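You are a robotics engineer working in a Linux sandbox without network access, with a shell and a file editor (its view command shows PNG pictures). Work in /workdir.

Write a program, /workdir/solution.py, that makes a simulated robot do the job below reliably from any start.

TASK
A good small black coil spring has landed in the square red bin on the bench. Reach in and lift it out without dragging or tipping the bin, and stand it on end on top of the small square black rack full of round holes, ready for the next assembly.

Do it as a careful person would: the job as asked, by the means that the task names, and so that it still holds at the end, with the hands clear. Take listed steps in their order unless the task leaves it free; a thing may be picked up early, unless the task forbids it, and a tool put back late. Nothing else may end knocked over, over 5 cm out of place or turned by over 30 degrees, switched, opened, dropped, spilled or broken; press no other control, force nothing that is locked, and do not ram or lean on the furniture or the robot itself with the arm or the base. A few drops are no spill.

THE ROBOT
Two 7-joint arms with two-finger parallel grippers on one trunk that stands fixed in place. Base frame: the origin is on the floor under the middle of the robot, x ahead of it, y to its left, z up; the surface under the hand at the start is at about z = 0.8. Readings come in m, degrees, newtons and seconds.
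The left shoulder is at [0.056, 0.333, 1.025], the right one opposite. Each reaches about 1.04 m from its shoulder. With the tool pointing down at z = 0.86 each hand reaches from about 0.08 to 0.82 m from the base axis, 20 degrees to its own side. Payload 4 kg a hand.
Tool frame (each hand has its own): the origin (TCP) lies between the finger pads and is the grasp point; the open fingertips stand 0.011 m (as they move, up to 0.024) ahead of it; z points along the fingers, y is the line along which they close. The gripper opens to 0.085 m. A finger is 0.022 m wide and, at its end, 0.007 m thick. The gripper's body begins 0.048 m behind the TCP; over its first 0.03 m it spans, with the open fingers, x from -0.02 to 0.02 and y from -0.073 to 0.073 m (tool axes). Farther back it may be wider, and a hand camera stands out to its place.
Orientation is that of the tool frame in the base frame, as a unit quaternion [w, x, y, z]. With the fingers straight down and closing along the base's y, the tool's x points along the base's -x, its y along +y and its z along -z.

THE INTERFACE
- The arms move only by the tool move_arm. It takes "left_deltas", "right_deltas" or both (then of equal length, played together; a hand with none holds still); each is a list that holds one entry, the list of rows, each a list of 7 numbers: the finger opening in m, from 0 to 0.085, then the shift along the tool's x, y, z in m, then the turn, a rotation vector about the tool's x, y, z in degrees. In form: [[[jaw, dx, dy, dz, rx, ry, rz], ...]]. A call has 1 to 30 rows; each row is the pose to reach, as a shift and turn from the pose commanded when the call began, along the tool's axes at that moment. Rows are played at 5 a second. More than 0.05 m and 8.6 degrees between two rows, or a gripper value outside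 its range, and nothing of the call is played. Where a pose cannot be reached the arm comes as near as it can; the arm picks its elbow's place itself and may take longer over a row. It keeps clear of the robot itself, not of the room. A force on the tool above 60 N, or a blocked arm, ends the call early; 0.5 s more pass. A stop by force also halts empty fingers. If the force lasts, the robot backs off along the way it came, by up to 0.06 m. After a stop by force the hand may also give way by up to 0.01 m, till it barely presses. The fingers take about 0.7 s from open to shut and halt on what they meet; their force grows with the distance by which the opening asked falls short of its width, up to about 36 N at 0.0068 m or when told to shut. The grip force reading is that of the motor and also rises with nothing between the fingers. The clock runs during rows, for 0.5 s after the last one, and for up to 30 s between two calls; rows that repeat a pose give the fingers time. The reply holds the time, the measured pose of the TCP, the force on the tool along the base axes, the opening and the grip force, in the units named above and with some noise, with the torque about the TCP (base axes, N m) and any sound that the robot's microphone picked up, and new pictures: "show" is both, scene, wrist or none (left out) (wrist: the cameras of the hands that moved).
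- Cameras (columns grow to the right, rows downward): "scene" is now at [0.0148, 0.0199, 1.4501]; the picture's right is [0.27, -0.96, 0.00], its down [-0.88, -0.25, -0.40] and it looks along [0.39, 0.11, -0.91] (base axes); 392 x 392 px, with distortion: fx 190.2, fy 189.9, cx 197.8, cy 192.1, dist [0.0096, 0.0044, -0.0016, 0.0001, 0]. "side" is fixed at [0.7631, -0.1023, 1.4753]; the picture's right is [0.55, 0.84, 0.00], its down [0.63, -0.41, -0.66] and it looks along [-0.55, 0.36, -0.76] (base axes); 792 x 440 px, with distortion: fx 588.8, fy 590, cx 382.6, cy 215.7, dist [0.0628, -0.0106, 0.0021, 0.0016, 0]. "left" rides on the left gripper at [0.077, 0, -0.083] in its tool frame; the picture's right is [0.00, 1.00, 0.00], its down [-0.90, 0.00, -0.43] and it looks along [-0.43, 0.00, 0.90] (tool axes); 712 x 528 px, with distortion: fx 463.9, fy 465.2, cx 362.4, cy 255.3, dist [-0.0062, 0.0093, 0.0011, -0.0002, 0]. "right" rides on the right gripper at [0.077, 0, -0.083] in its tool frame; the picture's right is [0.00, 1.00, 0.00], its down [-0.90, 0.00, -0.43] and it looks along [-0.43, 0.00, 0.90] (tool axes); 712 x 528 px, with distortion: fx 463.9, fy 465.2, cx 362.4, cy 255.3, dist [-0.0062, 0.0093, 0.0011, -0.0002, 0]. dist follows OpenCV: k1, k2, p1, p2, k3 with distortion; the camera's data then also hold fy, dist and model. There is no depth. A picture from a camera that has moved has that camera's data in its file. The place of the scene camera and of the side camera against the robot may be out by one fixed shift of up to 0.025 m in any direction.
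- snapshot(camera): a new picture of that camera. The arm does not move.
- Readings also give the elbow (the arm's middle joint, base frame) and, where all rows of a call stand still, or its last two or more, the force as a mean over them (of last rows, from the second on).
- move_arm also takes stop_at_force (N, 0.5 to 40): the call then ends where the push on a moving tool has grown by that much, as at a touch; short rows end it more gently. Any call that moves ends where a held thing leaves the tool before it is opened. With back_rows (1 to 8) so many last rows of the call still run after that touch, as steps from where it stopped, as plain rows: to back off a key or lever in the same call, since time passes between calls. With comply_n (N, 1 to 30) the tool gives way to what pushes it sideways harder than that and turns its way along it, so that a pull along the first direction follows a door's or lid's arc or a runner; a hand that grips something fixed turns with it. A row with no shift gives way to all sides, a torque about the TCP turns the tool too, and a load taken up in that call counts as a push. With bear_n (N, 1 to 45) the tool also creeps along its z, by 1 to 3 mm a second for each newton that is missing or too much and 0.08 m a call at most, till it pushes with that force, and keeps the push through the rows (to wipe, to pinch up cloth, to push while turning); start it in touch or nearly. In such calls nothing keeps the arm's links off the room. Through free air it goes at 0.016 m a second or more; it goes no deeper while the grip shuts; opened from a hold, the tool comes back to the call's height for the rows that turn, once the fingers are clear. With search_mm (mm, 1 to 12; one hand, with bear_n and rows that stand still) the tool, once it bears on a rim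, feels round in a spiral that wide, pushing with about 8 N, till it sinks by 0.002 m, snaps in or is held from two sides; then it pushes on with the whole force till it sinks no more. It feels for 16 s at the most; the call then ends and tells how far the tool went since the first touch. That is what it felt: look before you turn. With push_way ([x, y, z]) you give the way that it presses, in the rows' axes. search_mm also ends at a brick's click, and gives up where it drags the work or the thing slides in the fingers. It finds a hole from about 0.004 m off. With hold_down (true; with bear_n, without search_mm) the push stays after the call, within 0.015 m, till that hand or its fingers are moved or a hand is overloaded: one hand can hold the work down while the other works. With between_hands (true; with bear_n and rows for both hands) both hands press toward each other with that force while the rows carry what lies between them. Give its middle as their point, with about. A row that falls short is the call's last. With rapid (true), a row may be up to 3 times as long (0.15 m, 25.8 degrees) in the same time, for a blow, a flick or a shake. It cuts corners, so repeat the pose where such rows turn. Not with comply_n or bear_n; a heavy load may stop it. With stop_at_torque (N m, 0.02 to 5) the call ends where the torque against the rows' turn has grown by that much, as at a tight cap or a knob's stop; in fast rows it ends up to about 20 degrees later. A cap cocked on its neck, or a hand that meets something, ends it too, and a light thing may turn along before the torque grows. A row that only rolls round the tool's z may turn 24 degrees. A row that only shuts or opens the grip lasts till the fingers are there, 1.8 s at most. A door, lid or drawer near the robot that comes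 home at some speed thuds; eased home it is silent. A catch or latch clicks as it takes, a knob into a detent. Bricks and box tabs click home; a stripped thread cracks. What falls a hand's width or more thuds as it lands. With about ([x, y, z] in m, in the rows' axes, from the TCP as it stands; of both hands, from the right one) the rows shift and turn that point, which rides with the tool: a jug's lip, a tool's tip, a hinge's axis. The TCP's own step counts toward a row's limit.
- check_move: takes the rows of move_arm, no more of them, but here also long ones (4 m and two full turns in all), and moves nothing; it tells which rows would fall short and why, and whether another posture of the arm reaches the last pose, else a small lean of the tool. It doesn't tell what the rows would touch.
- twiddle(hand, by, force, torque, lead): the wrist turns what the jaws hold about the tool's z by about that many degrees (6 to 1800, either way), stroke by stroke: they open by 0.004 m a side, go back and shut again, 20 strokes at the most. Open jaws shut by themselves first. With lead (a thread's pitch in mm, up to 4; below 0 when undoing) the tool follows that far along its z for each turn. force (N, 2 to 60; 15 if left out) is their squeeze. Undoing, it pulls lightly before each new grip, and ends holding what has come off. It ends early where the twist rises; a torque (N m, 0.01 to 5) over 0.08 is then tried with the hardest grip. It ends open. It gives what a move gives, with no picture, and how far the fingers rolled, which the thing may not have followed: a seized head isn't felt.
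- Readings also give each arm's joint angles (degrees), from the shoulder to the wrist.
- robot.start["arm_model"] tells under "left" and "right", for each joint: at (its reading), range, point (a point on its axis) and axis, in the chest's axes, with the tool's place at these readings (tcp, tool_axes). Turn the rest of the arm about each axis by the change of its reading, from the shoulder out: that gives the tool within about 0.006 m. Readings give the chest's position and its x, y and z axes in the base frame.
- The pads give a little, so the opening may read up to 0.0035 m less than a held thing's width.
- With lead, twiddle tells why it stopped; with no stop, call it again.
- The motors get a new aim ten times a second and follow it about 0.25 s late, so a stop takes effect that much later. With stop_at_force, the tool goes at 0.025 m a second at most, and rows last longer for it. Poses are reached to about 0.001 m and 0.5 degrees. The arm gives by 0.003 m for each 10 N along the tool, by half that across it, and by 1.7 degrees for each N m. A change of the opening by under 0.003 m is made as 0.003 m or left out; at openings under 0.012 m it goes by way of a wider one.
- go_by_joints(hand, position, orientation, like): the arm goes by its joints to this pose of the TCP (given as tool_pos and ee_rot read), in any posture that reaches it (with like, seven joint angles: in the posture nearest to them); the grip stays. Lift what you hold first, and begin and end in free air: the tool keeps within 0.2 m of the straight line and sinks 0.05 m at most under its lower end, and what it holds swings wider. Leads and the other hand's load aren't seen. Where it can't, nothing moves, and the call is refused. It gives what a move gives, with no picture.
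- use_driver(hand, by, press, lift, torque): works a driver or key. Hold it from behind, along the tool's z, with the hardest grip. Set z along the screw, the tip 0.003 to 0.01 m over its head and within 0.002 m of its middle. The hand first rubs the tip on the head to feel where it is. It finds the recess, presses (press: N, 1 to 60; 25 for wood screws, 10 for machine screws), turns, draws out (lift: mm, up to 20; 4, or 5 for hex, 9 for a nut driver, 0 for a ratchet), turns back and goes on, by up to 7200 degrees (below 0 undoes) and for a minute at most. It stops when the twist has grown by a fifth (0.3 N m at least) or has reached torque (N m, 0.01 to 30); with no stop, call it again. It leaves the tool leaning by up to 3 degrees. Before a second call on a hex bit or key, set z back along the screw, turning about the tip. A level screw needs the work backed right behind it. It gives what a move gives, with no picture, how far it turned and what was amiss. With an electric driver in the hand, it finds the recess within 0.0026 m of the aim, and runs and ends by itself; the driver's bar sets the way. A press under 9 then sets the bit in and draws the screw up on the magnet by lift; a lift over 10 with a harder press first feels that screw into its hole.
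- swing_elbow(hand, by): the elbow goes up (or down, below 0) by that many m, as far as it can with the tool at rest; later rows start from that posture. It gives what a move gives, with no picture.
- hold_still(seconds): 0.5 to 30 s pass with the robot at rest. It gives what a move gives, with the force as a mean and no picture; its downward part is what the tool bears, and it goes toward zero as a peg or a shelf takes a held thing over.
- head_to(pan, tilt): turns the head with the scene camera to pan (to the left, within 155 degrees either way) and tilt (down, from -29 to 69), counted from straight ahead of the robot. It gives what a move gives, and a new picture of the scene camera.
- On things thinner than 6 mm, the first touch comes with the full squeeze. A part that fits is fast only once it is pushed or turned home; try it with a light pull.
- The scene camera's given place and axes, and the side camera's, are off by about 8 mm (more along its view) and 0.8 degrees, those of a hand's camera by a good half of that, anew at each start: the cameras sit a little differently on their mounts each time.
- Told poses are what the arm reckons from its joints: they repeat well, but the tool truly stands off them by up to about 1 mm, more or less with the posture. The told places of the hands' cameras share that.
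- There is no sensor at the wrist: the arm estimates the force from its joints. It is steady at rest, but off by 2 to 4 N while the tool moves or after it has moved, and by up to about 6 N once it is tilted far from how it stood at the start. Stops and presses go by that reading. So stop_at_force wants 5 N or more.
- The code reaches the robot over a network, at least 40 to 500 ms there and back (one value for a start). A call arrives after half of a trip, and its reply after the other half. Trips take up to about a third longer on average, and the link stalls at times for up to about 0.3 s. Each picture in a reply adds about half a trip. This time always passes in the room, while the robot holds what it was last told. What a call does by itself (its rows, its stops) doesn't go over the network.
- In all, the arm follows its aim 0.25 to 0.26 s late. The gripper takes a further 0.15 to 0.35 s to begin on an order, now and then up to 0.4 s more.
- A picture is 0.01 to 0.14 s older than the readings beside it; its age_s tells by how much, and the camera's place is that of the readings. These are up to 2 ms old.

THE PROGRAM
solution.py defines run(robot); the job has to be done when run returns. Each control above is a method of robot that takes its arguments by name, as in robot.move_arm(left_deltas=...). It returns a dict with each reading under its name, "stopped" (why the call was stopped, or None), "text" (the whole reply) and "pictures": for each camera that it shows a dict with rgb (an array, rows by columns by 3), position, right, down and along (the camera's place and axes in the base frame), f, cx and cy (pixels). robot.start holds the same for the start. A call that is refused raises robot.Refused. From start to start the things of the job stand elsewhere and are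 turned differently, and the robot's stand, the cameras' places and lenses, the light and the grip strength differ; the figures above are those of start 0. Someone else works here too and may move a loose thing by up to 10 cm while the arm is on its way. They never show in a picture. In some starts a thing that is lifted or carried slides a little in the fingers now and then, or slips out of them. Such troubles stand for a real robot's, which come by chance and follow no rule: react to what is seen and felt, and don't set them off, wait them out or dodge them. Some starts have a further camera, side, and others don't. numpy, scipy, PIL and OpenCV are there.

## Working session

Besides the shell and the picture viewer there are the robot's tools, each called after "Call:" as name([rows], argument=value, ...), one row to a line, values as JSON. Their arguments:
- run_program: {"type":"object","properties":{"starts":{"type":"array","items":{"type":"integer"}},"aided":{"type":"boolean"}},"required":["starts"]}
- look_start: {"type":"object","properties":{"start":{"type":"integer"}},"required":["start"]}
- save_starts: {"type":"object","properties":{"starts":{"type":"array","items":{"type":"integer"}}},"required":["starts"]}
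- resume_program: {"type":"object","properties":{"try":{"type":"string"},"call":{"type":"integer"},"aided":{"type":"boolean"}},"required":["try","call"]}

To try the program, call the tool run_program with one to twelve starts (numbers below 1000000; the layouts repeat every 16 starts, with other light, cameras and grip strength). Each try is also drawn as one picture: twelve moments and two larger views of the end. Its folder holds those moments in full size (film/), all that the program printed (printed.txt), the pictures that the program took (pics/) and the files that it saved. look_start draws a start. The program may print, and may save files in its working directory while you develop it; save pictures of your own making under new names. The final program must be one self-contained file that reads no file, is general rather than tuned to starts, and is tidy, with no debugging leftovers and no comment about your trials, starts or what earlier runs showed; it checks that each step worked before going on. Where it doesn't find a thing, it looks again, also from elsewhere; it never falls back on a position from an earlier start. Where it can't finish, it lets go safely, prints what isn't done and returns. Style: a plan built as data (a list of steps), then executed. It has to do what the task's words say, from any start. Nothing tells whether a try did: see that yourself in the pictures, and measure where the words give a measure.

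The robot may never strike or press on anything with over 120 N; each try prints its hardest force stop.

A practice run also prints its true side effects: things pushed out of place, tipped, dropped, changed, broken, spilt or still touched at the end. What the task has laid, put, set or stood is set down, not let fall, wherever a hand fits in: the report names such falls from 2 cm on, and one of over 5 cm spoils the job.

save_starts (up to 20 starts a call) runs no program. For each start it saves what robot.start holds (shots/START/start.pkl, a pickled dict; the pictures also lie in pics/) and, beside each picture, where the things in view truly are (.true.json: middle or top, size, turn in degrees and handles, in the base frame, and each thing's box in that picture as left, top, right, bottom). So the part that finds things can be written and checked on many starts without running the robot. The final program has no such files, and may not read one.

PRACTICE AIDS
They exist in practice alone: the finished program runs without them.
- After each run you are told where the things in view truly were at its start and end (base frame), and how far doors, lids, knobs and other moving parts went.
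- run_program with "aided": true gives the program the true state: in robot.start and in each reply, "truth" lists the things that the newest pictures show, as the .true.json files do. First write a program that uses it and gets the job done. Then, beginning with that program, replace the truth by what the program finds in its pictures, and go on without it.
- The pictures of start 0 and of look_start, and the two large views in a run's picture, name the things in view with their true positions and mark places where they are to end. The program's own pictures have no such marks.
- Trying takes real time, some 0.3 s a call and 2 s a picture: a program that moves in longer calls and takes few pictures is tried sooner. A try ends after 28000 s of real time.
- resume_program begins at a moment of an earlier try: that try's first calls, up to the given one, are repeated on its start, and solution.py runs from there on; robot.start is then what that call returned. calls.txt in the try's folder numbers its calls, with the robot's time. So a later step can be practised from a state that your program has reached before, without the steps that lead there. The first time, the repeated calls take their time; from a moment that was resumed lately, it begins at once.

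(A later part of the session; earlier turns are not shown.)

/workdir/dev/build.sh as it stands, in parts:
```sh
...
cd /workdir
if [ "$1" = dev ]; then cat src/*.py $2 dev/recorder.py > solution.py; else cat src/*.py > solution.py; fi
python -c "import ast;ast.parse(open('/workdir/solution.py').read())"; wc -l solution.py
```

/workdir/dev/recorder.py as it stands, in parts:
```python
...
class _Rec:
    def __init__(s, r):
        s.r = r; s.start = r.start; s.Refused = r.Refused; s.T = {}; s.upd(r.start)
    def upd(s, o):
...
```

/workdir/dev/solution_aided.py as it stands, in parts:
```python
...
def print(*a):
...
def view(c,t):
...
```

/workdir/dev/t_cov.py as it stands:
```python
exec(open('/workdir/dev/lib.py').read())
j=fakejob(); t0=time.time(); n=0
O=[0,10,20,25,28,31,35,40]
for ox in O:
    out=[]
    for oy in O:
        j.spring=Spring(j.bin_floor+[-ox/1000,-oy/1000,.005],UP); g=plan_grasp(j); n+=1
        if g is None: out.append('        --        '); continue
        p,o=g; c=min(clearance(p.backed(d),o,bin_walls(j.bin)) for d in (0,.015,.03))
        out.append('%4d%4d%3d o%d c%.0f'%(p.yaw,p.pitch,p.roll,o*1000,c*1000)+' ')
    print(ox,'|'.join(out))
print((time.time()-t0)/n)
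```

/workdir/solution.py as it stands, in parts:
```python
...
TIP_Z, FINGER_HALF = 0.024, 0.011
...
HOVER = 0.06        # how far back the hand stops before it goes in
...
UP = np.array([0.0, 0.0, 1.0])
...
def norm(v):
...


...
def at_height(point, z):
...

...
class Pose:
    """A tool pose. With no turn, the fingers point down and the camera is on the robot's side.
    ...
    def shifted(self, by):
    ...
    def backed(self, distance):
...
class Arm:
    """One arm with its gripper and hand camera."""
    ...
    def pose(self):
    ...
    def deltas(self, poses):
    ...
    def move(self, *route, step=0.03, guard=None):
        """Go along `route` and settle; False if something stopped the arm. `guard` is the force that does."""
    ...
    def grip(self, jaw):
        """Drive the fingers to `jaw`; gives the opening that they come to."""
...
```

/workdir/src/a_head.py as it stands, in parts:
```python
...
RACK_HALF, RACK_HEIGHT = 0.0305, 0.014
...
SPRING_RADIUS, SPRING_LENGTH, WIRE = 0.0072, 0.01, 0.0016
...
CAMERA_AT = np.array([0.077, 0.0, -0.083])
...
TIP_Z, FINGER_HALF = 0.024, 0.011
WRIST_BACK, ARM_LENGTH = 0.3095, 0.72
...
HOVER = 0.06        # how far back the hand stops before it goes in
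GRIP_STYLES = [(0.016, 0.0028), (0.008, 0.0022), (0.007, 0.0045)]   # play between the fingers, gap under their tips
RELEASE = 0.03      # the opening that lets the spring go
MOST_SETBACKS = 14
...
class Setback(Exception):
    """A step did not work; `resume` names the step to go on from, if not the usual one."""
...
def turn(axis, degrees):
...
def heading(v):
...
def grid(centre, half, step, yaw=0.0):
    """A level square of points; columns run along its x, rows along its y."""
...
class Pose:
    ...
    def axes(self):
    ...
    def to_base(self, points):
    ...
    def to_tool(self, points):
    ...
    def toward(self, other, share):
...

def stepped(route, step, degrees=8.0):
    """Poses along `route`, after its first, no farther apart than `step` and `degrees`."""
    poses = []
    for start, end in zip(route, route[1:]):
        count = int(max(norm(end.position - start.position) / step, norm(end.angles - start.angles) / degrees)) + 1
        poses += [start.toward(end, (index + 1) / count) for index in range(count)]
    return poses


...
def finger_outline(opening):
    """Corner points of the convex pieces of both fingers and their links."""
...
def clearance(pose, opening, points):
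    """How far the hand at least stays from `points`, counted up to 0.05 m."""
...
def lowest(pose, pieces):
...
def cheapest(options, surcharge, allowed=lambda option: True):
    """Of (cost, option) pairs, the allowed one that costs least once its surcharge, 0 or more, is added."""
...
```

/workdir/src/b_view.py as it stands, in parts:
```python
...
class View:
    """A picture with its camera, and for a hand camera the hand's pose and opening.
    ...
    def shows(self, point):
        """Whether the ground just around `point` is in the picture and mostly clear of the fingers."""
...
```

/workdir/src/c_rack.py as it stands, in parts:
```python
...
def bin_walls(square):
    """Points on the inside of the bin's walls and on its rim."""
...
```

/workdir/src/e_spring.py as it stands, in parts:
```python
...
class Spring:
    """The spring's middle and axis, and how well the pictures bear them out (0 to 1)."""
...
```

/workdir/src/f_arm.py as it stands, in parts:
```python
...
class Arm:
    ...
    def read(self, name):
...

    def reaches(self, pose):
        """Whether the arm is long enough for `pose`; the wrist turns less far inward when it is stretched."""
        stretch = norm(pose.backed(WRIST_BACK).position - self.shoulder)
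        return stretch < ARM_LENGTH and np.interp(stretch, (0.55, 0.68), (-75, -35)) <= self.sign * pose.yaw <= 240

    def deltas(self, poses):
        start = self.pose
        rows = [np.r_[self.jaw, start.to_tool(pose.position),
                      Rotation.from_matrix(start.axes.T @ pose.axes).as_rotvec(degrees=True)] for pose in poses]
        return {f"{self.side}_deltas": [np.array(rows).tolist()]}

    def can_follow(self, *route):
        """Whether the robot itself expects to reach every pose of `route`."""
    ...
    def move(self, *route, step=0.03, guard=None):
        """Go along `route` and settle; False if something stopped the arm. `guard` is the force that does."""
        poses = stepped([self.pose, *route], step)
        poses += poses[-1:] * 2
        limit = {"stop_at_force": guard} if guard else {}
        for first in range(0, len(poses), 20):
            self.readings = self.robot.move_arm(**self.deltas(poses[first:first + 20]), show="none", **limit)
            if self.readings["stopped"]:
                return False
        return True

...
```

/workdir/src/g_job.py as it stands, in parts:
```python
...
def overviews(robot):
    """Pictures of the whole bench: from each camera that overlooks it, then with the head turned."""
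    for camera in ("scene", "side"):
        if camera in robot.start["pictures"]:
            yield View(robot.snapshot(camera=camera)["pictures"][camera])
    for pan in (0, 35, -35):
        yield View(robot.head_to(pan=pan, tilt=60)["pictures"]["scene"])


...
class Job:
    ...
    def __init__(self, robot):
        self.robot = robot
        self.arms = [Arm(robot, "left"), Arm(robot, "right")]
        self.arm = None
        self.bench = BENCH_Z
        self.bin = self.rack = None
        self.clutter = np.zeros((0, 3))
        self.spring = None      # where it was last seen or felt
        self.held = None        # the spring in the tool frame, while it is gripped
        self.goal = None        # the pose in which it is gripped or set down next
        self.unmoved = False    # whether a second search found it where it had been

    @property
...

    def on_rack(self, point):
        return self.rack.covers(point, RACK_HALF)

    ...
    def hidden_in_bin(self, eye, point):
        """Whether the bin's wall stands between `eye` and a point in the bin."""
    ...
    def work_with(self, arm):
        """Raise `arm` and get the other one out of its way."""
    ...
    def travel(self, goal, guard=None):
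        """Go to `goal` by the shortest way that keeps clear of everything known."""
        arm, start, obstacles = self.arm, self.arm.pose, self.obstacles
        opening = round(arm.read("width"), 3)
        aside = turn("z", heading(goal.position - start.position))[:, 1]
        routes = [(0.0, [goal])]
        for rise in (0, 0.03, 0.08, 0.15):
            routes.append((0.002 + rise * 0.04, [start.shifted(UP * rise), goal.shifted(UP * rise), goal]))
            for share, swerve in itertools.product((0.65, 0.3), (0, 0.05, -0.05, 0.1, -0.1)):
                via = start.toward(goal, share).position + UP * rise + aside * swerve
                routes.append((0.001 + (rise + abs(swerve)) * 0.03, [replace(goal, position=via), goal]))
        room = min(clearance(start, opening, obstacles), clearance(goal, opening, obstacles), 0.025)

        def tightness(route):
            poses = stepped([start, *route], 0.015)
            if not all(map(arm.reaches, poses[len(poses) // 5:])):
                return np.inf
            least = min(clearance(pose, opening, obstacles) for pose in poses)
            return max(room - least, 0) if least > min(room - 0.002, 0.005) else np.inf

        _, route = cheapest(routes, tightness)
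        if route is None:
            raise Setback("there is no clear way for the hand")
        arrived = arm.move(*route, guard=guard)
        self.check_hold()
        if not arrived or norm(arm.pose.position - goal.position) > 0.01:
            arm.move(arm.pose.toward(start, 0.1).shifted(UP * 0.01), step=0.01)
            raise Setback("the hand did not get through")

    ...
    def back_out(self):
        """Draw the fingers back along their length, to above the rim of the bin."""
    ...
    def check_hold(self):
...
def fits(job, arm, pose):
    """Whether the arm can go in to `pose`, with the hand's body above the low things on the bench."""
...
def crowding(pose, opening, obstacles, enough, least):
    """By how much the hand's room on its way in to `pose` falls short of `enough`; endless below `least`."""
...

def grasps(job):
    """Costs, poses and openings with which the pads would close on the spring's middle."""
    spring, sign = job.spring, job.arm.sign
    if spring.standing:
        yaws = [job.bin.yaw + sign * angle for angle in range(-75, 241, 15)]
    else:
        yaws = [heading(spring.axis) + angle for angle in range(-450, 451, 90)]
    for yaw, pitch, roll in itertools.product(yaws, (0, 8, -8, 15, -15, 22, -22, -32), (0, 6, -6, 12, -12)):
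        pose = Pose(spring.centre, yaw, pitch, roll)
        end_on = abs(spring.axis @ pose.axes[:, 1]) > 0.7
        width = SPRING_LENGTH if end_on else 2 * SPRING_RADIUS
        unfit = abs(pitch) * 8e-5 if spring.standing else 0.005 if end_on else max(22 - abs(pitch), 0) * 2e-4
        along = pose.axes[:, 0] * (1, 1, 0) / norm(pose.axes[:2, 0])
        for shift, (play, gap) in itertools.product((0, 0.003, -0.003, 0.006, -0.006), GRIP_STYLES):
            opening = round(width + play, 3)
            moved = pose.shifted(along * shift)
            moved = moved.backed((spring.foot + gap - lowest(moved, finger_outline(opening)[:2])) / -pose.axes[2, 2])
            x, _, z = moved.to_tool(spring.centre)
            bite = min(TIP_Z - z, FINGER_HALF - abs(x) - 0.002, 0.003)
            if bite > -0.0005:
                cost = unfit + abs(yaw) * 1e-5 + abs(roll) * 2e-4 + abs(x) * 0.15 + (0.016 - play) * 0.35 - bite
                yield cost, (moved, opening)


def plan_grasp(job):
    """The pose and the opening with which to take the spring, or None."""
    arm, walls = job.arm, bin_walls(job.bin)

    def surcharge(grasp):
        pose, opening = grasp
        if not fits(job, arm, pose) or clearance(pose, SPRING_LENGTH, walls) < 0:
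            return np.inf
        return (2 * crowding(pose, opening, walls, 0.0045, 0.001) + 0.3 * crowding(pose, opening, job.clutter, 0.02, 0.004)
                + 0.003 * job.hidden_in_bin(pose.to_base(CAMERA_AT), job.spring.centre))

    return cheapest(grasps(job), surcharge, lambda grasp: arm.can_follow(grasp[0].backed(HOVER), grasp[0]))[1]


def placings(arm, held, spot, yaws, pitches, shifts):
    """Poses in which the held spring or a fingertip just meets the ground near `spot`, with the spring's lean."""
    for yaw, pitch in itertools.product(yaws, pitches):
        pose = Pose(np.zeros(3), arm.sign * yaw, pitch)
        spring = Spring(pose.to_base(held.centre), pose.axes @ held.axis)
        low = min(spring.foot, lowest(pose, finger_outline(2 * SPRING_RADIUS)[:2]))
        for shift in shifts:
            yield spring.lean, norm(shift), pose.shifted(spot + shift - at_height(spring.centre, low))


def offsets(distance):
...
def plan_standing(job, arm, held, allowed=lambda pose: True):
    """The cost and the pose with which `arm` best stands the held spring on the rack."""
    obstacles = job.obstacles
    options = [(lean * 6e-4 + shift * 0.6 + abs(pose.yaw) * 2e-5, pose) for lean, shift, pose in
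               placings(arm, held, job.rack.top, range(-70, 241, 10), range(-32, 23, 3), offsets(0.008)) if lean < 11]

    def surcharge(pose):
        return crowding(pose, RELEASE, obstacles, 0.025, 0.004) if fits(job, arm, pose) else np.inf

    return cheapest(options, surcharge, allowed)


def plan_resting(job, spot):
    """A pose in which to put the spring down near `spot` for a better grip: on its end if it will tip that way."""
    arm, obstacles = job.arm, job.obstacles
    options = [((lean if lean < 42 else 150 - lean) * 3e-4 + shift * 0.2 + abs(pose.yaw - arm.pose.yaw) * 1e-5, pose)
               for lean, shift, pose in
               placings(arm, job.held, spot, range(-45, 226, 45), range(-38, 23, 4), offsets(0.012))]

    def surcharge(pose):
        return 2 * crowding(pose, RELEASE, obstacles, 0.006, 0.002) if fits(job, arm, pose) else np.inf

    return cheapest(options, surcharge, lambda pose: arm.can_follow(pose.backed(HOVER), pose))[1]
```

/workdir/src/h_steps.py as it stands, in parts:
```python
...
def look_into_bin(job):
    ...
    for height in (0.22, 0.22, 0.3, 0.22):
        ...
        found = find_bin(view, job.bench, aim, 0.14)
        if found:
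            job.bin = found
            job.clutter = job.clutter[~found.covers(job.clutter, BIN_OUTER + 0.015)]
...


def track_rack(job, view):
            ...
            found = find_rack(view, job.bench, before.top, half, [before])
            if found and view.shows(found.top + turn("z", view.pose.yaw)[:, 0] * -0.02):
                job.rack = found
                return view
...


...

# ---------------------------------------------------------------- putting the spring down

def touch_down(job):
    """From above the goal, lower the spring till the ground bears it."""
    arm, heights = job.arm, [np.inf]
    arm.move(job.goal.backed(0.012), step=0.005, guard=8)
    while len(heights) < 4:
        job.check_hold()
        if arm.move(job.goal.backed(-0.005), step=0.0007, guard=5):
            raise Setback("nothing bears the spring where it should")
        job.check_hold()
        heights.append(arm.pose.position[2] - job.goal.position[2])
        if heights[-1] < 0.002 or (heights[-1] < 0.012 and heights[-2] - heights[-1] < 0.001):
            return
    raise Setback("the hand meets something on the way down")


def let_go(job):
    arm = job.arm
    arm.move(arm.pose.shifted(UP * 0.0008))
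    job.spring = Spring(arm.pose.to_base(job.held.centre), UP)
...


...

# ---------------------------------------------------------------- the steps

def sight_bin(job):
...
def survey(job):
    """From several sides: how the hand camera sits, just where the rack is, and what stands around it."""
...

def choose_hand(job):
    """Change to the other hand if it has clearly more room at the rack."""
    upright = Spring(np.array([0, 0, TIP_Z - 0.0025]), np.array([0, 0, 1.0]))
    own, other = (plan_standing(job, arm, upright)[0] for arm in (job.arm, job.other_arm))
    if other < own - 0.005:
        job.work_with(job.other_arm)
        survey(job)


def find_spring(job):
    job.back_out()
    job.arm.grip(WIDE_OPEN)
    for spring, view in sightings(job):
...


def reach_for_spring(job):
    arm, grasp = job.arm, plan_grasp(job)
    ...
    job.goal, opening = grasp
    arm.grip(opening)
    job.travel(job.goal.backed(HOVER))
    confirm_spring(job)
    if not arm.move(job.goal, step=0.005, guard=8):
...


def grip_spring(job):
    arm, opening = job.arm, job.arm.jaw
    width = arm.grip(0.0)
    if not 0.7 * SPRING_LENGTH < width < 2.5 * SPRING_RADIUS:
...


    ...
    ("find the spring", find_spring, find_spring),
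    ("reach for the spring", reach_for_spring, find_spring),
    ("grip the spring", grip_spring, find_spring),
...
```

Call:
run_program(starts=[6,8,10], aided=true)

```text
start 6: the program ran to its end; ended at 228 s after 122 calls; force stops 0; side effects: none; picture: runs/007_start6/film.png
truly, at the start (base frame, m): coil spring middle [0.39, 0.05, 0.808], turned -90.0 degrees; black pin rack middle [0.508, -0.056, 0.807], turned -74.0 degrees; reject bin middle [0.39, 0.05, 0.825], turned -90.0 degrees; index card middle [0.525, 0.11, 0.801], turned -90.0 degrees; cylinder housing middle [0.545, 0.325, 0.814], turned -90.0 degrees; housing tray middle [0.545, 0.365, 0.814], turned -90.0 degrees; cylinder housing middle [0.545, 0.405, 0.814], turned -90.0 degrees; roller bearing middle [0.675, 0.325, 0.813], turned -90.0 degrees; bearing tray middle [0.675, 0.365, 0.814], turned -90.0 degrees; workpiece pallet middle [0.582, -0.21, 0.823], turned -90.0 degrees; housing cap middle [0.53, 0.475, 0.825], turned -90.0 degrees; roller bearing middle [0.675, 0.405, 0.813], turned -90.0 degrees; assembled cylinder middle [0.53, 0.475, 0.811], turned -90.0 degrees; clear spring tube middle [0.827, 0.009, 0.94], turned -90.0 degrees; housing cap middle [0.535, 0.55, 0.825], turned -90.0 degrees; assembled cylinder middle [0.535, 0.55, 0.811], turned -90.0 degrees
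truly, at the end (base frame, m): coil spring middle [0.429, 0.014, 0.808], turned -66.0 degrees; black pin rack middle [0.508, -0.056, 0.807], turned -74.0 degrees; reject bin middle [0.39, 0.05, 0.825], turned -90.0 degrees; index card middle [0.525, 0.11, 0.801], turned -90.0 degrees; workpiece pallet middle [0.582, -0.21, 0.823], turned -90.0 degrees; cylinder housing middle [0.545, 0.325, 0.814], turned -90.0 degrees; housing cap middle [0.53, 0.475, 0.825], turned -90.0 degrees; cylinder housing middle [0.545, 0.405, 0.814], turned -90.0 degrees; housing tray middle [0.545, 0.365, 0.814], turned -90.0 degrees; assembled cylinder middle [0.53, 0.475, 0.811], turned -90.0 degrees; housing cap middle [0.535, 0.55, 0.825], turned -90.0 degrees; clear spring tube middle [0.827, 0.009, 0.94], turned -90.0 degrees; roller bearing middle [0.675, 0.325, 0.813], turned -90.0 degrees; magazine pusher middle [0.797, -0.147, 0.825], slid to -0.0 (shut 0.0, open 0.052); assembled cylinder middle [0.535, 0.55, 0.811], turned -90.0 degrees; bearing tray middle [0.675, 0.365, 0.814], turned -90.0 degrees
truly, parts that move: left cupboard door turns from 0 (shut) to 110 (open) degrees: 0 at the start, 0 to 0 on the way, 0 at the end; right cupboard door turns from 0 (shut) to 110 (open) degrees: 0 at the start, 0 to 0 on the way, 0 at the end; magazine pusher slides from 0 (shut) to 52 (open) mm: -0 at the start, -0 to -0 on the way, -0 at the end
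Could not carry the spring to the rack: the spring has slipped out of the fingers.
Could not reach for the spring: the fingers have no room beside the spring.
Could not reach for the spring: the fingers have no room beside the spring.
Could not reach for the spring: the fingers have no room beside the spring.
Could not reach for the spring: the fingers have no room beside the spring.
Could not reach for the spring: the fingers have no room beside the spring.
Could not reach for the spring: the fingers have no room beside the spring.
Could not reach for the spring: the fingers have no room beside the spring.
Could not reach for the spring: the fingers have no room beside the spring.
Could not reach for the spring: the fingers have no room beside the spring.
Could not reach for the spring: the fingers have no room beside the spring.
Could not reach for the spring: the fingers have no room beside the spring.
Could not reach for the spring: the fingers have no room beside the spring.
Could not reach for the spring: the fingers have no room beside the spring.
Could not reach for the spring: the fingers have no room beside the spring.
Giving up. Not done: find the spring; reach for the spring; grip the spring; lift the spring out; carry the spring to the rack; stand the spring on the rack; let go of the spring; check the result.

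start 8: the program ran to its end; ended at 116 s after 64 calls; force stops 0; side effects: none; picture: runs/007_start8/film.png
truly, at the start (base frame, m): coil spring middle [0.447, 0.0, 0.808], turned -90.0 degrees; black pin rack middle [0.719, 0.016, 0.807], turned 158.0 degrees; reject bin middle [0.447, 0.0, 0.825], turned -90.0 degrees; cylinder housing middle [0.602, 0.275, 0.814], turned -90.0 degrees; workpiece pallet middle [0.632, -0.26, 0.823], turned -90.0 degrees; housing tray middle [0.602, 0.315, 0.814], turned -90.0 degrees; index card middle [0.582, 0.06, 0.801], turned -90.0 degrees; cylinder housing middle [0.602, 0.355, 0.814], turned -90.0 degrees; housing cap middle [0.587, 0.425, 0.825], turned -90.0 degrees; assembled cylinder middle [0.587, 0.425, 0.811], turned -90.0 degrees; roller bearing middle [0.732, 0.275, 0.813], turned -90.0 degrees; housing cap middle [0.592, 0.5, 0.825], turned -90.0 degrees; bearing tray middle [0.732, 0.315, 0.814], turned -90.0 degrees; roller bearing middle [0.732, 0.355, 0.813], turned -90.0 degrees; assembled cylinder middle [0.592, 0.5, 0.811], turned -90.0 degrees
truly, at the end (base frame, m): coil spring middle [0.718, 0.024, 0.819], turned 85.0 degrees; black pin rack middle [0.718, 0.017, 0.807], turned 160.0 degrees; reject bin middle [0.447, 0.0, 0.825], turned -90.0 degrees; index card middle [0.582, 0.06, 0.801], turned -90.0 degrees; clear spring tube middle [0.877, -0.041, 0.94], turned -90.0 degrees; cylinder housing middle [0.798, -0.194, 0.825], turned -90.0 degrees; cylinder housing middle [0.602, 0.275, 0.814], turned -90.0 degrees; roller bearing middle [0.732, 0.275, 0.813], turned -90.0 degrees; workpiece pallet middle [0.632, -0.26, 0.823], turned -90.0 degrees; magazine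 pusher middle [0.847, -0.197, 0.825], slid to -0.0 (shut 0.0, open 0.052); housing tray middle [0.602, 0.315, 0.814], turned -90.0 degrees; bearing tray middle [0.732, 0.315, 0.814], turned -90.0 degrees; cylinder housing middle [0.602, 0.355, 0.814], turned -90.0 degrees; roller bearing middle [0.732, 0.355, 0.813], turned -90.0 degrees; short air hose middle [0.973, 0.192, 0.852]; long air hose middle [1.016, 0.201, 0.852]
truly, parts that move: magazine pusher slides from 0 (shut) to 52 (open) mm: -0 at the start, -0 to -0 on the way, -0 at the end; left cupboard door turns from 0 (shut) to 110 (open) degrees: 0 at the start, 0 to 0 on the way, 0 at the end
Could not stand the spring on the rack: nothing bears the spring where it should.
The spring stands on the rack.

start 10: the program ran to its end; ended at 94 s after 45 calls; force stops 0; side effects: none; picture: runs/007_start10/film.png
truly, at the start (base frame, m): coil spring middle [0.264, -0.05, 0.808], turned -90.0 degrees; black pin rack middle [0.486, 0.068, 0.807], turned 114.0 degrees; reject bin middle [0.264, -0.05, 0.825], turned -90.0 degrees; cylinder housing middle [0.419, 0.225, 0.814], turned -90.0 degrees; index card middle [0.399, 0.01, 0.801], turned -90.0 degrees; housing tray middle [0.419, 0.265, 0.814], turned -90.0 degrees; cylinder housing middle [0.419, 0.305, 0.814], turned -90.0 degrees; workpiece pallet middle [0.532, -0.31, 0.823], turned -90.0 degrees; housing cap middle [0.404, 0.375, 0.825], turned -90.0 degrees; roller bearing middle [0.549, 0.225, 0.813], turned -90.0 degrees; assembled cylinder middle [0.404, 0.375, 0.811], turned -90.0 degrees; bearing tray middle [0.549, 0.265, 0.814], turned -90.0 degrees; roller bearing middle [0.549, 0.305, 0.813], turned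 -90.0 degrees; housing cap middle [0.409, 0.45, 0.825], turned -90.0 degrees; clear spring tube middle [0.777, -0.091, 0.94], turned -90.0 degrees; cylinder housing middle [0.698, -0.244, 0.825], turned -90.0 degrees
truly, at the end (base frame, m): coil spring middle [0.487, 0.068, 0.819], turned -90.0 degrees; black pin rack middle [0.486, 0.068, 0.807], turned 114.0 degrees; reject bin middle [0.264, -0.05, 0.825], turned -90.0 degrees; index card middle [0.399, 0.01, 0.801], turned -90.0 degrees; cylinder housing middle [0.419, 0.225, 0.814], turned -90.0 degrees; housing tray middle [0.419, 0.265, 0.814], turned -90.0 degrees; roller bearing middle [0.549, 0.225, 0.813], turned -90.0 degrees; cylinder housing middle [0.419, 0.305, 0.814], turned -90.0 degrees; bearing tray middle [0.549, 0.265, 0.814], turned -90.0 degrees; roller bearing middle [0.549, 0.305, 0.813], turned -90.0 degrees; housing cap middle [0.404, 0.375, 0.825], turned -90.0 degrees; assembled cylinder middle [0.404, 0.375, 0.811], turned -90.0 degrees; workpiece pallet middle [0.532, -0.31, 0.823], turned -90.0 degrees; clear spring tube middle [0.777, -0.091, 0.94], turned -90.0 degrees; housing cap middle [0.409, 0.45, 0.825], turned -90.0 degrees; assembled cylinder middle [0.409, 0.45, 0.811], turned -90.0 degrees
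truly, parts that move: left cupboard door turns from 0 (shut) to 110 (open) degrees: 0 at the start, 0 to 0 on the way, 0 at the end; right cupboard door turns from 0 (shut) to 110 (open) degrees: 0 at the start, 0 to 0 on the way, 0 at the end
The spring stands on the rack.
```

```bash
cd /workdir; sed -n '/STEP find the spring/,$p' runs/007_start6/trace.txt | head -60 | cut -c1-230; echo ======; sed -n '/STEP choose/,$p' runs/007_start8/trace.txt | cut -c1-230
```

```text
STEP find the spring
    look_at/travel/move right t 41.8 [0.4147, 0.047, 0.9187] [  0. -19.   0.] w 0.0851 F [-1.2, -0.5, 1.1]  
    look_at/_l/look snapshot {'camera': 'right'}
      fit 1 [0.3902 0.05   0.808 ] S 0.85
      fit 1 [0.3481 0.0092 0.8102] L90 0.52
      fit 1 [0.3486 0.0917 0.8102] L96 0.41
  cpu 0.4 [0.3899 0.0504 0.85  ] 0.0
STEP reach for the spring
    _run_code/reach_for_spring/grip right t 47.1 [0.4147, 0.047, 0.9189] [  0. -19.  -0.] w 0.0301 F [-1.1, -0.6, 1.0]  
    reach_for_spring/travel/move right t 49.8 [0.3899, 0.0504, 0.8897] [45.  0. -0.] w 0.0301 F [-0.1, -0.3, -0.1]  
    confirm_spring/_l/look snapshot {'camera': 'right'}
      fit 1 [0.3901 0.0499 0.808 ] S 0.82
    _run_code/reach_for_spring/move right t 54.4 [0.3899, 0.0495, 0.8276] [45.  0.  0.] w 0.0301 F [1.4, 0.1, 0.0]  
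    confirm_spring/_l/look snapshot {'camera': 'right'}
      fit 1 [0.3904 0.0501 0.808 ] S 0.81
  cpu 0.9 [0.3902 0.05   0.8287] [45.  0.  0.]
STEP grip the spring
    _run_code/grip_spring/grip right t 57.7 [0.3903, 0.0496, 0.828] [45. -0. -0.] w 0.0144 F [1.5, -0.2, -0.1]  
  cpu 0.0
STEP lift the spring out
    _run_code/lift_spring/move right t 60.6 [0.39, 0.0499, 0.8891] [45. -0. -0.] w 0.0144 F [0.4, -1.6, 0.4]  
      TRUE coil spring [0.39, 0.05, 0.869] -90.0 0
  cpu 0.0
STEP carry the spring to the rack
    carry_spring/travel/move right t 65.6 [0.4352, 0.0079, 0.9227] [28.  0.  0.] w 0.0 F [-0.7, 0.1, 1.3] stopped in row 5 (right hand): the held thing left the tool; the commanded pose is now the measured one ['heard: thud']
      TRUE coil spring [0.429, 0.014, 0.808] -66.0 0
  SETBACK the spring has slipped out of the fingers
  cpu 0.2 [ 0.5062 -0.0563  0.8391] [0. 1. 0.] [ 0.5069 -0.0563  0.814 ]
STEP find the spring
    _run_code/find_spring/grip right t 68.7 [0.4354, 0.0077, 0.9228] [28.  0.  0.] w 0.0848 F [-0.8, 0.3, 1.5]  
    look_at/travel/move right t 70.9 [0.4119, 0.0504, 0.9189] [  0. -19.  -0.] w 0.0848 F [-0.2, -0.4, 0.6]  
    look_at/_l/look snapshot {'camera': 'right'}
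      fit 1 [0.4293 0.0141 0.808 ] S 0.69
      fit 1 [0.3486 0.009  0.8102] L84 0.47
      fit 1 [0.349  0.0919 0.8102] L96 0.4
  cpu 0.4 [0.3899 0.0504 0.85  ] 0.0
STEP reach for the spring
  SETBACK the fingers have no room beside the spring
  cpu 2.0 [ 0.5062 -0.0563  0.8391] [0. 1. 0.]
STEP find the spring
    look_at/travel/move right t 75.4 [0.411, 0.0502, 0.9191] [  0. -19.  -0.] w 0.0848 F [-0.2, -0.1, 1.0]  
    look_at/_l/look snapshot {'camera': 'right'}
      fit 1 [0.4295 0.0138 0.808 ] S 0.61
      fit 1 [0.3488 0.0086 0.8102] L84 0.52
      fit 1 [0.349  0.092  0.8102] L97 0.39
    examine/travel/move right t 78.6 [0.4266, 0.014, 0.8948] [-0. -1.  0.] w 0.0848 F [0.7, 0.1, -0.3]  
    examine/_l/look snapshot {'camera': 'right'}
    examine/travel/move right t 83.3 [0.4291, 0.017, 0.8934] [-90.  -1.   0.] w 0.0848 F [0.3, -0.3, 0.4]  
    examine/_l/look snapshot {'camera': 'right'}
      fit 3 [0.4292 0.0138 0.808 ] S 0.59
  cpu 0.7 [0.3902 0.0501 0.85  ] 0.0
STEP reach for the spring
  SETBACK the fingers have no room beside the spring
  cpu 2.0 [ 0.5062 -0.0563  0.8391] [0. 1. 0.]
STEP find the spring
    look_at/travel/move right t 89.9 [0.4127, 0.0501, 0.919] [ -0. -20.   0.] w 0.0848 F [0.7, 0.8, 1.7]  
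    look_at/_l/look snapshot {'camera': 'right'}
      fit 1 [0.4299 0.0134 0.808 ] S 0.6
      fit 1 [0.3474 0.0099 0.8102] L2 0.52
      fit 1 [0.3481 0.0926 0.8102] L91 0.4
======
STEP choose the hand
  cpu 1.2
STEP find the spring
    look_at/travel/move left t 38.9 [0.4654, 0.0115, 0.9191] [  0. -20.  -0.] w 0.0851 F [-1.2, -1.5, 2.5]  
    look_at/_l/look snapshot {'camera': 'left'}
      fit 1 [ 0.4467 -0.0002  0.808 ] S 0.88
      fit 1 [ 0.4044 -0.0404  0.8102] L88 0.48
  cpu 0.4 [0.4466 0.0004 0.85  ] 0.0
STEP reach for the spring
    _run_code/reach_for_spring/grip left t 43.2 [0.4655, 0.0114, 0.9193] [  0. -20.  -0.] w 0.0294 F [-1.2, -1.3, 2.4]  
    reach_for_spring/travel/move left t 45.8 [0.4472, -0.0002, 0.889] [-45.  -0.  -0.] w 0.0294 F [-1.5, 0.4, 0.7]  
    confirm_spring/_l/look snapshot {'camera': 'left'}
      fit 1 [ 0.4467 -0.0006  0.808 ] S 0.83
    _run_code/reach_for_spring/move left t 49.9 [0.4464, -0.0004, 0.8284] [-45.  -0.   0.] w 0.0294 F [-2.2, -1.2, 1.7]  
    confirm_spring/_l/look snapshot {'camera': 'left'}
      fit 1 [ 0.4468 -0.0005  0.808 ] S 0.84
  cpu 0.9 [ 0.4467 -0.0002  0.8287] [-45.   0.   0.]
STEP grip the spring
    _run_code/grip_spring/grip left t 52.8 [0.4465, -0.0005, 0.8287] [-45.  -0.   0.] w 0.0144 F [-2.2, -1.2, 1.8]  
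  cpu 0.0
STEP lift the spring out
    _run_code/lift_spring/move left t 55.5 [0.4468, -0.0006, 0.8888] [-45.  -0.  -0.] w 0.0144 F [-1.1, -0.5, -1.3]  
      TRUE coil spring [0.447, 0.0, 0.868] -90.0 0
  cpu 0.0
STEP carry the spring to the rack
    carry_spring/back_out/move left t 56.8 [0.4468, -0.0006, 0.8888] [-45.  -0.  -0.] w 0.0144 F [-1.0, -0.5, -1.3]  
    carry_spring/travel/move left t 64.3 [0.5242, 0.0094, 0.9683] [112.  -8.  -0.] w 0.0144 F [-1.9, -1.6, 0.3]  
      TRUE coil spring [0.525, 0.007, 0.948] 67.0 8
    carry_spring/travel/move left t 73.8 [0.7183, 0.0309, 0.8999] [120.  -8.   0.] w 0.0144 F [-1.1, -0.1, 1.0]  
      TRUE coil spring [0.72, 0.029, 0.879] 75.0 8
    confirm_rack/_l/look snapshot {'camera': 'left'}
  cpu 1.9 [0.7227 0.0237 0.8404] [120.  -8.   0.] [0.7176 0.0158 0.814 ]
STEP stand the spring on the rack
    stand_spring/touch_down/move left t 77.7 [0.7214, 0.025, 0.8527] [120.  -8.  -0.] w 0.0144 F [-1.5, 0.4, 1.1]  
      TRUE coil spring [0.723, 0.023, 0.832] 75.0 8
    stand_spring/touch_down/move left t 82.5 [0.7232, 0.0235, 0.8406] [120.  -8.   0.] w 0.0144 F [-1.1, 0.6, 4.1]  
      TRUE coil spring [0.725, 0.021, 0.82] 74.0 7
    stand_spring/touch_down/move left t 84.5 [0.724, 0.023, 0.8393] [120.  -8.  -0.] w 0.0144 F [-1.6, 0.2, 7.5]  
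      TRUE coil spring [0.725, 0.021, 0.819] 76.0 2
  SETBACK nothing bears the spring where it should
  cpu 0.0
STEP carry the spring to the rack
    carry_spring/back_out/move left t 86.8 [0.72, 0.03, 0.8844] [120.  -8.  -0.] w 0.0144 F [-0.8, -0.9, 0.7]  
      TRUE coil spring [0.721, 0.028, 0.864] 76.0 1
    check left hand would fall short: row 2, 3, 6, 7 (row 2: joint 4 at its end (1 is at the shoulder); short by 0.002 m and 6.0 degrees; another posture of the
    carry_spring/travel/move left t 90.9 [0.7099, 0.0317, 0.8994] [130.  -8.   0.] w 0.0144 F [-0.3, 0.6, -0.8]  
      TRUE coil spring [0.712, 0.03, 0.879] 85.0 1
    confirm_rack/_l/look snapshot {'camera': 'left'}
  cpu 1.4 [0.7157 0.026  0.8404] [130.  -8.   0.] [0.7169 0.017  0.814 ]
STEP stand the spring on the rack
    stand_spring/touch_down/move left t 94.7 [0.7142, 0.0278, 0.8529] [130.  -8.   0.] w 0.0144 F [-1.4, 0.9, 1.7]  
      TRUE coil spring [0.716, 0.026, 0.833] 85.0 1
    stand_spring/touch_down/move left t 99.4 [0.7154, 0.0263, 0.8396] [130.  -8.   0.] w 0.0144 F [-0.9, -1.5, 0.3]  
      TRUE coil spring [0.717, 0.024, 0.819] 85.0 1
    stand_spring/touch_down/move left t 101.3 [0.7167, 0.0256, 0.8394] [130.  -8.  -0.] w 0.0144 F [-0.9, -1.0, 2.2] stopped in row 6 (left hand): the force on the tool changed by as much as was asked; the commanded pose now li 
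      TRUE coil spring [0.719, 0.024, 0.819] 85.0 1
    confirm_rack/_l/look snapshot {'camera': 'left'}
  cpu 0.5
STEP let go of the spring
    _run_code/let_go/move left t 103.4 [0.7161, 0.0257, 0.8394] [130.  -8.  -0.] w 0.0144 F [-0.5, -1.0, 0.7]  
    _run_code/let_go/grip left t 105.6 [0.7161, 0.0258, 0.8394] [130.  -8.  -1.] w 0.0304 F [-1.4, 1.0, 0.6]  
    _run_code/let_go/move left t 108.3 [0.7114, 0.0325, 0.8994] [130.  -8.  -1.] w 0.0304 F [-1.5, -0.8, -0.3]  
  cpu 0.0
STEP check the result
    check_result/_l/look snapshot {'camera': 'left'}
    look_at/travel/move left t 113.9 [0.6479, 0.0416, 0.9745] [ 0.  7. -1.] w 0.0304 F [-1.6, 0.4, 0.1]  
    look_at/travel/move left t 115.2 [0.6472, 0.0171, 0.9817] [0. 8. 0.] w 0.0304 F [-1.1, -0.2, 0.7]  
    look_at/_l/look snapshot {'camera': 'left'}
      fit 2 [0.7167 0.0239 0.819 ] S 0.53
  cpu 1.0
```

```bash
cd /workdir; grep -n "" runs/007_start6/calls.txt | sed -n '36,48p' | cut -c1-150; cat > dev/x_drag.py <<'E'


def run(robot):
    arm = Arm(robot, "right")
    def T(n):
        o = robot.move_arm(**arm.deltas([arm.pose]), show="both")
        return [(t["centre"], t["yaw"], t["tilt"]) for m in n for t in o["truth"] if t["name"] == m], o["right_wrist_force"], o["right_tool_pos"]
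    N = ["coil spring", "reject bin"]
    r = T(N); print(r); s, b = np.array(r[0][0][0]), np.array(r[0][1][0])
    arm.grip(0.0)
    off = s - b
    xy = b + np.sign(off) * np.minimum(np.abs(off), [0.0483 - 0.013, 0.0483 - 0.0155, 0])
    goal = Pose(at_height(xy, 0.813 + TIP_Z))
    arm.move(goal.backed(HOVER)); arm.move(goal.backed(0.006), step=0.005, guard=8)
    print(arm.move(goal.backed(-0.006), step=0.0007, guard=5), arm.pose.position - goal.position, T(N))
    inward = -off * (1, 1, 0) / norm(off[:2])
    p = arm.pose.shifted(-UP * 0.0005)
    arm.move(p, p.shifted(inward * 0.012), step=0.002); print(T(N))
    arm.move(arm.pose.shifted(inward * 0.015), step=0.002); print(T(N))
    arm.move(arm.pose.backed(HOVER), step=0.01); print(T(N))
E
cat src/*.py dev/x_drag.py > solution.py
```

```text
36:36 71.3 s snapshot
37:37 75.4 s move_arm
38:38 75.8 s snapshot
39:39 76.7 s check_move
40:40 78.6 s move_arm
41:41 79.0 s snapshot
42:42 79.6 s check_move
43:43 83.3 s move_arm
44:44 83.6 s snapshot
45:45 89.9 s move_arm
46:46 90.3 s snapshot
47:47 91.2 s check_move
48:48 93.1 s move_arm
```

Call:
resume_program(try="runs/007_start6", call=37, aided=true)

```text
start 6: the program ran to its end; ended at 103 s after 12 calls; force stops 0; side effects: spring tipped; picture: runs/008_start6/film.png
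truly, at the start (base frame, m): coil spring middle [0.39, 0.05, 0.808], turned -90.0 degrees; black pin rack middle [0.508, -0.056, 0.807], turned -74.0 degrees; reject bin middle [0.39, 0.05, 0.825], turned -90.0 degrees; index card middle [0.525, 0.11, 0.801], turned -90.0 degrees; cylinder housing middle [0.545, 0.325, 0.814], turned -90.0 degrees; housing tray middle [0.545, 0.365, 0.814], turned -90.0 degrees; cylinder housing middle [0.545, 0.405, 0.814], turned -90.0 degrees; roller bearing middle [0.675, 0.325, 0.813], turned -90.0 degrees; bearing tray middle [0.675, 0.365, 0.814], turned -90.0 degrees; workpiece pallet middle [0.582, -0.21, 0.823], turned -90.0 degrees; housing cap middle [0.53, 0.475, 0.825], turned -90.0 degrees; roller bearing middle [0.675, 0.405, 0.813], turned -90.0 degrees; assembled cylinder middle [0.53, 0.475, 0.811], turned -90.0 degrees; clear spring tube middle [0.827, 0.009, 0.94], turned -90.0 degrees; housing cap middle [0.535, 0.55, 0.825], turned -90.0 degrees; assembled cylinder middle [0.535, 0.55, 0.811], turned -90.0 degrees
truly, at the end (base frame, m): coil spring middle [0.412, 0.031, 0.81], turned -146.0 degrees; black pin rack middle [0.508, -0.056, 0.807], turned -74.0 degrees; reject bin middle [0.39, 0.05, 0.825], turned -90.0 degrees; index card middle [0.525, 0.11, 0.801], turned -90.0 degrees; workpiece pallet middle [0.582, -0.21, 0.823], turned -90.0 degrees; cylinder housing middle [0.545, 0.325, 0.814], turned -90.0 degrees; housing cap middle [0.53, 0.475, 0.825], turned -90.0 degrees; housing tray middle [0.545, 0.365, 0.814], turned -90.0 degrees; cylinder housing middle [0.545, 0.405, 0.814], turned -90.0 degrees; assembled cylinder middle [0.53, 0.475, 0.811], turned -90.0 degrees; housing cap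 middle [0.535, 0.55, 0.825], turned -90.0 degrees; roller bearing middle [0.675, 0.325, 0.813], turned -90.0 degrees; assembled cylinder middle [0.535, 0.55, 0.811], turned -90.0 degrees; clear spring tube middle [0.827, 0.009, 0.94], turned -90.0 degrees; bearing tray middle [0.675, 0.365, 0.814], turned -90.0 degrees; roller bearing middle [0.675, 0.405, 0.813], turned -90.0 degrees
truly, parts that move: left cupboard door turns from 0 (shut) to 110 (open) degrees: 0 at the start, 0 to 0 on the way, 0 at the end; magazine pusher slides from 0 (shut) to 52 (open) mm: -0 at the start, -0 to -0 on the way, -0 at the end
([([0.429, 0.014, 0.808], -66.0, 0), ([0.39, 0.05, 0.825], -90.0, 0)], [-0.2, -0.1, 0.9], [0.4109, 0.0502, 0.9188])
False [-0.0003 -0.0005  0.0002] ([([0.429, 0.014, 0.808], -66.0, 0), ([0.39, 0.05, 0.825], -90.0, 0)], [0.3, 0.0, 0.2], [0.425, 0.0167, 0.8372])
([([0.422, 0.02, 0.808], -66.0, 0), ([0.39, 0.05, 0.825], -90.0, 0)], [-1.2, -0.1, 1.2], [0.4163, 0.0252, 0.8368])
([([0.415, 0.026, 0.811], -90.0, 55), ([0.39, 0.05, 0.825], -90.0, 0)], [-0.1, 0.3, 0.2], [0.4054, 0.0353, 0.8365])
([([0.412, 0.031, 0.81], -146.0, 90), ([0.39, 0.05, 0.825], -90.0, 0)], [0.0, 0.8, 0.7], [0.4051, 0.0352, 0.8968])
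```

```bash
cd /workdir; python - <<'E'
def sub(f,a,b):
    s=open(f).read(); assert a in s,(f,a); open(f,'w').write(s.replace(a,b))
def between(f,a,b,new):
    s=open(f).read(); i=s.index(a); j=s.index(b,i); open(f,'w').write(s[:i]+new+s[j:])
A,F,G,H='src/a_head.py','src/f_arm.py','src/g_job.py','src/h_steps.py'
sub(A,"degrees=8.0","degrees=6.0")
sub(A,"GRIP_STYLES = [(0.016, 0.0028), (0.008, 0.0022), (0.007, 0.0045)]   # play between the fingers, gap under their tips\n","TIP_GAP = 0.0025    # left under the fingertips in a grip\n")
sub(F,"range(0, len(poses), 20)","range(0, len(poses), 29)")
sub(F,"poses[first:first + 20]","poses[first:first + 29]")
between(F,"    def reaches(self","    def deltas",'''    def stretch(self, pose):
        return norm(pose.backed(WRIST_BACK).position - self.shoulder)

    def reaches(self, pose):
        """Whether the arm is long enough for `pose`; the wrist turns less far inward when it is stretched."""
        stretch = self.stretch(pose)
        return stretch < ARM_LENGTH and np.interp(stretch, (0.55, 0.68), (-75, -35)) <= self.sign * pose.yaw <= 240

''')
sub(G,'''    for camera in ("scene", "side"):
        if camera in robot.start["pictures"]:
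            yield View(robot.snapshot(camera=camera)["pictures"][camera])
''','''    for camera in ("scene", "side") if "side" in robot.start["pictures"] else ("scene",):
        yield View(robot.snapshot(camera=camera)["pictures"][camera])
''')
sub(G,'''        self.unmoved = False    # whether a second search found it where it had been
''','''        self.opening = None     # the opening with which the fingers go in to grip it
        self.pitch = 0.0        # the lean that the hand needs at the rack
        self.unmoved = False    # whether a second search found the spring where it had been
''')
between(G,"        arm, start, obstacles = self.arm, self.arm.pose","        arrived = arm.move",'''        arm, start = self.arm, self.arm.pose
        opening, walls = round(arm.read("width"), 3), bin_walls(self.bin)
        aside = turn("z", heading(goal.position - start.position))[:, 1]
        routes = [(0.0, [goal])]
        for rise in (0, 0.02, 0.07, 0.15):
            routes.append((0.002 + rise * 0.04, [start.shifted(UP * rise), goal.shifted(UP * rise), goal]))
            for share, swerve in itertools.product((0.65, 0.3), (0, 0.05, -0.05, 0.1, -0.1)):
                via = start.toward(goal, share).position + UP * rise + aside * swerve
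                routes.append((0.001 + rise * 0.05 + abs(swerve) * 0.03, [replace(goal, position=via), goal]))

        def squeeze(poses, points, enough):
            rooms = [clearance(pose, opening, points) for pose in poses]
            wanted = min(rooms[0], rooms[-1], enough)
            return max(wanted - min(rooms), 0) if min(rooms) > min(wanted - 0.002, 0.006) else np.inf

        def tightness(route):
            poses = [start] + stepped([start, *route], 0.012, 10)
            if arm.reaches(start) and not all(map(arm.reaches, poses)):
                return np.inf
            return 2 * squeeze(poses, walls, 0.01) + squeeze(poses, self.clutter, 0.022)

        _, route = cheapest(routes, tightness)
        if route is None:
            raise Setback("there is no clear way for the hand")
''')
between(G,"def grasps(job)","def placings",'''def grasps(job):
    """Costs, poses and openings with which the pads would close on the spring's middle.

    A lying spring is best taken across its width with the hand leaning, so that the opposite lean raises it.
    """
    spring, sign = job.spring, job.arm.sign
    if spring.standing:
        yaws = [job.bin.yaw + sign * angle for angle in range(-75, 241, 15)]
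    else:
        yaws = [heading(spring.axis) + angle for angle in range(-450, 451, 90)]
    for yaw, pitch, roll in itertools.product(yaws, (0, 8, -8, 15, -15, 21, -22, -32), (0, 6, -6)):
        pose = Pose(spring.centre, yaw, pitch, roll)
        end_on = abs(spring.axis @ pose.axes[:, 1]) > 0.7
        width = SPRING_LENGTH if end_on else 2 * SPRING_RADIUS
        if spring.standing:
            unfit = abs(pitch - job.pitch) * 1.2e-4
        else:
            unfit = 0.007 if end_on else max(21 - abs(pitch), 0) * 2.5e-4
        along = pose.axes[:, 0] * (1, 1, 0) / norm(pose.axes[:2, 0])
        for shift, play in itertools.product((0, 0.003, -0.003, 0.006, -0.006), (0.016, 0.009)):
            opening = round(width + play, 3)
            moved = pose.shifted(along * shift)
            gap = lowest(moved, finger_outline(opening)[:2]) - spring.foot
            moved = moved.backed((gap - TIP_GAP) / pose.axes[2, 2])
            x, _, z = moved.to_tool(spring.centre)
            bite = min(TIP_Z - z, FINGER_HALF - abs(x) - 0.002, 0.003)
            if bite > 0.0005:
                yield unfit + abs(yaw) * 1e-5 + abs(roll) * 2e-4 + abs(x) * 0.15 - play * 0.35 - bite, (moved, opening)


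def plan_grasp(job):
    """The pose and the opening with which to take the spring, or None."""
    arm, edges = job.arm, job.edges_beside(job.spring)

    def surcharge(grasp):
        pose, opening = grasp
        if not fits(job, arm, pose) or clearance(pose, SPRING_LENGTH, edges) < 0:
            return np.inf
        return (2 * crowding(pose, opening, edges, 0.0045, 0.002)
                + 0.3 * crowding(pose, opening, job.clutter, 0.02, 0.002)
                + 0.003 * job.hidden_in_bin(pose.to_base(CAMERA_AT), job.spring.centre))

    return cheapest(grasps(job), surcharge, lambda grasp: arm.can_follow(grasp[0].backed(HOVER), grasp[0]))[1]


def plan_slide(job):
    """A pose with the shut fingertips on top of the spring, and a stroke from there into the open; or None."""
    arm, spring = job.arm, job.spring
    obstacles = np.vstack([job.edges_beside(spring), job.clutter])
    nearest = cKDTree(obstacles[:, :2])
    way = max(offsets(1.0), key=lambda way: nearest.query((spring.centre + way * 0.025)[:2])[0])
    on_top = at_height(spring.centre, 2 * spring.centre[2] - spring.foot + TIP_Z)
    options = [(norm(shift + way * 0.002) + abs(yaw) * 1e-6, Pose(on_top + shift, job.bin.yaw + arm.sign * yaw))
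               for yaw in (0, 90) for shift in grid(np.zeros(3), 0.009, 0.001).reshape(-1, 3)]
    _, pose = cheapest(options, lambda pose: crowding(pose, 0.0, obstacles, 0.002, 0.0015) if fits(job, arm, pose)
                       else np.inf)
    return pose and (pose, way * np.clip(0.015 - 1.5 * (pose.position - on_top) @ way, 0.008, 0.018))


''')
sub(G,'''    def on_rack(self, point):''','''    def edges_beside(self, spring):
        """Points on the bin and, unless `spring` is on top of it, on the rack."""
        rack = grid(self.rack.top, RACK_HALF, 0.0044, self.rack.yaw).reshape(-1, 3)
        return np.vstack([bin_walls(self.bin), rack[:0] if self.on_rack(spring.centre) else rack])

    def on_rack(self, point):''')
sub(G,'''        return crowding(pose, RELEASE, obstacles, 0.025, 0.004) if fits(job, arm, pose) else np.inf
''','''        if not fits(job, arm, pose):
            return np.inf
        return crowding(pose, RELEASE, obstacles, 0.025, 0.004) + 0.25 * max(arm.stretch(pose.backed(HOVER)) - 0.7, 0)
''')
sub(G,"range(-32, 23, 3)","range(-33, 22, 3)")
sub(G,"range(-38, 23, 4)","range(-39, 22, 3)")
between(H,"def touch_down(job)","def let_go",'''def touch_down(job):
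    """From above the goal, lower the hand till something bears it there."""
    arm, heights = job.arm, [np.inf]
    arm.move(job.goal.shifted(UP * 0.01), step=0.005, guard=8)
    while len(heights) < 4:
        job.check_hold()
        stopped = not arm.move(job.goal.shifted(UP * -0.008), step=0.0008, guard=5)
        job.check_hold()
        heights.append(arm.pose.position[2] - job.goal.position[2])
        if not stopped or heights[-1] < -0.005:
            raise Setback("nothing bears the hand where it should")
        if heights[-1] < 0.002 or (heights[-1] < 0.012 and heights[-2] - heights[-1] < 0.001):
            return
    raise Setback("the hand meets something on the way down")


''')
sub(H,'''# ---------------------------------------------------------------- the steps
''','''def slide_spring(job):
    """Set the shut fingertips lightly on the spring and draw it a little way into the open."""
    arm, slide = job.arm, plan_slide(job)
    if not slide:
        raise Setback("the fingers cannot get at the spring")
    job.goal, stroke = slide
    arm.grip(0.0)
    job.travel(job.goal.backed(HOVER))
    touch_down(job)
    pressed = arm.pose.shifted(UP * -0.0005)
    arm.move(pressed, pressed.shifted(stroke), step=0.002)
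    job.back_out()


# ---------------------------------------------------------------- the steps
''')
sub(H,"putting the spring down","handling the spring")
sub(H,"            if found and view.shows(found.top + turn(\"z\", view.pose.yaw)[:, 0] * -0.02):\n","            if found:\n")
between(H,"def choose_hand","def find_spring",'''def choose_hand(job):
    """Change to the other hand if it has clearly more room at the rack, and note the lean that it needs there."""
    upright = Spring(np.array([0, 0, TIP_Z - TIP_GAP]), np.array([0, 0, 1.0]))
    (own, pose), (other, other_pose) = (plan_standing(job, arm, upright) for arm in (job.arm, job.other_arm))
    if other < own - 0.005:
        job.work_with(job.other_arm)
        survey(job)
        pose = other_pose
    job.pitch = pose.pitch if pose else 0.0


''')
between(H,"def reach_for_spring","    job.travel(job.goal.backed(HOVER))\n    confirm_spring",'''def choose_grip(job):
    """Find a grip for which there is room; till there is one, slide the spring away from what hems it in."""
    for _ in range(6):
        grasp = plan_grasp(job)
        if grasp:
            job.goal, job.opening = grasp
            return
        slide_spring(job)
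        find_spring(job)
    raise Setback("the fingers have no room beside the spring")


def reach_for_spring(job):
    arm = job.arm
    arm.grip(job.opening)
''')
sub(H,"    arm, opening = job.arm, job.arm.jaw\n    width","    arm = job.arm\n    width")
sub(H,"        arm.grip(opening)\n        raise","        arm.grip(job.opening)\n        raise")
sub(H,'''    ("reach for the spring"''','''    ("choose a grip", choose_grip, find_spring),
    ("reach for the spring"''')
sub('dev/recorder.py',"s.start = r.start;","s.start = dict(r.start, pictures=r.start.get('pictures') or {});")
E
dev/build.sh dev; tail -3 runs/008_start6/calls.txt; python dev/t_cov.py
```

```text
1311 solution.py
47 98.2 s move_arm
48 101.3 s move_arm
49 102.4 s move_arm
0    0   0  0 o30 c4 |  90   0  0 o30 c4 | -75   0  0 o23 c4 |  90   0  0 o30 c4 |  90   0  0 o30 c4 |  90   0  0 o30 c3 |  90  -8  0 o30 c4 |  90  -8  0 o30 c3 
10    0   0  0 o30 c4 |   0   0  6 o30 c6 | -75   0  6 o30 c4 | -75   0  6 o30 c4 | -75   0  6 o30 c4 | -75   0  6 o30 c2 |  75  -8  0 o23 c2 |        --        
20  180   0  0 o30 c4 | 180   0 -6 o30 c6 |  45 -22  0 o23 c4 |        --        |        --        |        --        |        --        |        --        
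25  180   0  0 o30 c4 | 180   0 -6 o30 c6 |        --        |        --        |        --        |        --        |        --        |        --        
28  180   0  0 o30 c4 | 180   0 -6 o30 c6 |        --        |        --        |        --        |        --        |        --        |        --        
31  180   0  0 o30 c3 | 180   0 -6 o30 c3 |        --        |        --        |        --        |        --        |        --        |        --        
35  180   8  0 o30 c4 | 195   8  0 o23 c2 |        --        |        --        |        --        |        --        |        --        |        --        
40  180   8  0 o30 c3 |        --        |        --        |        --        |        --        |        --        |        --        |        --        
1.0085858814418316
```

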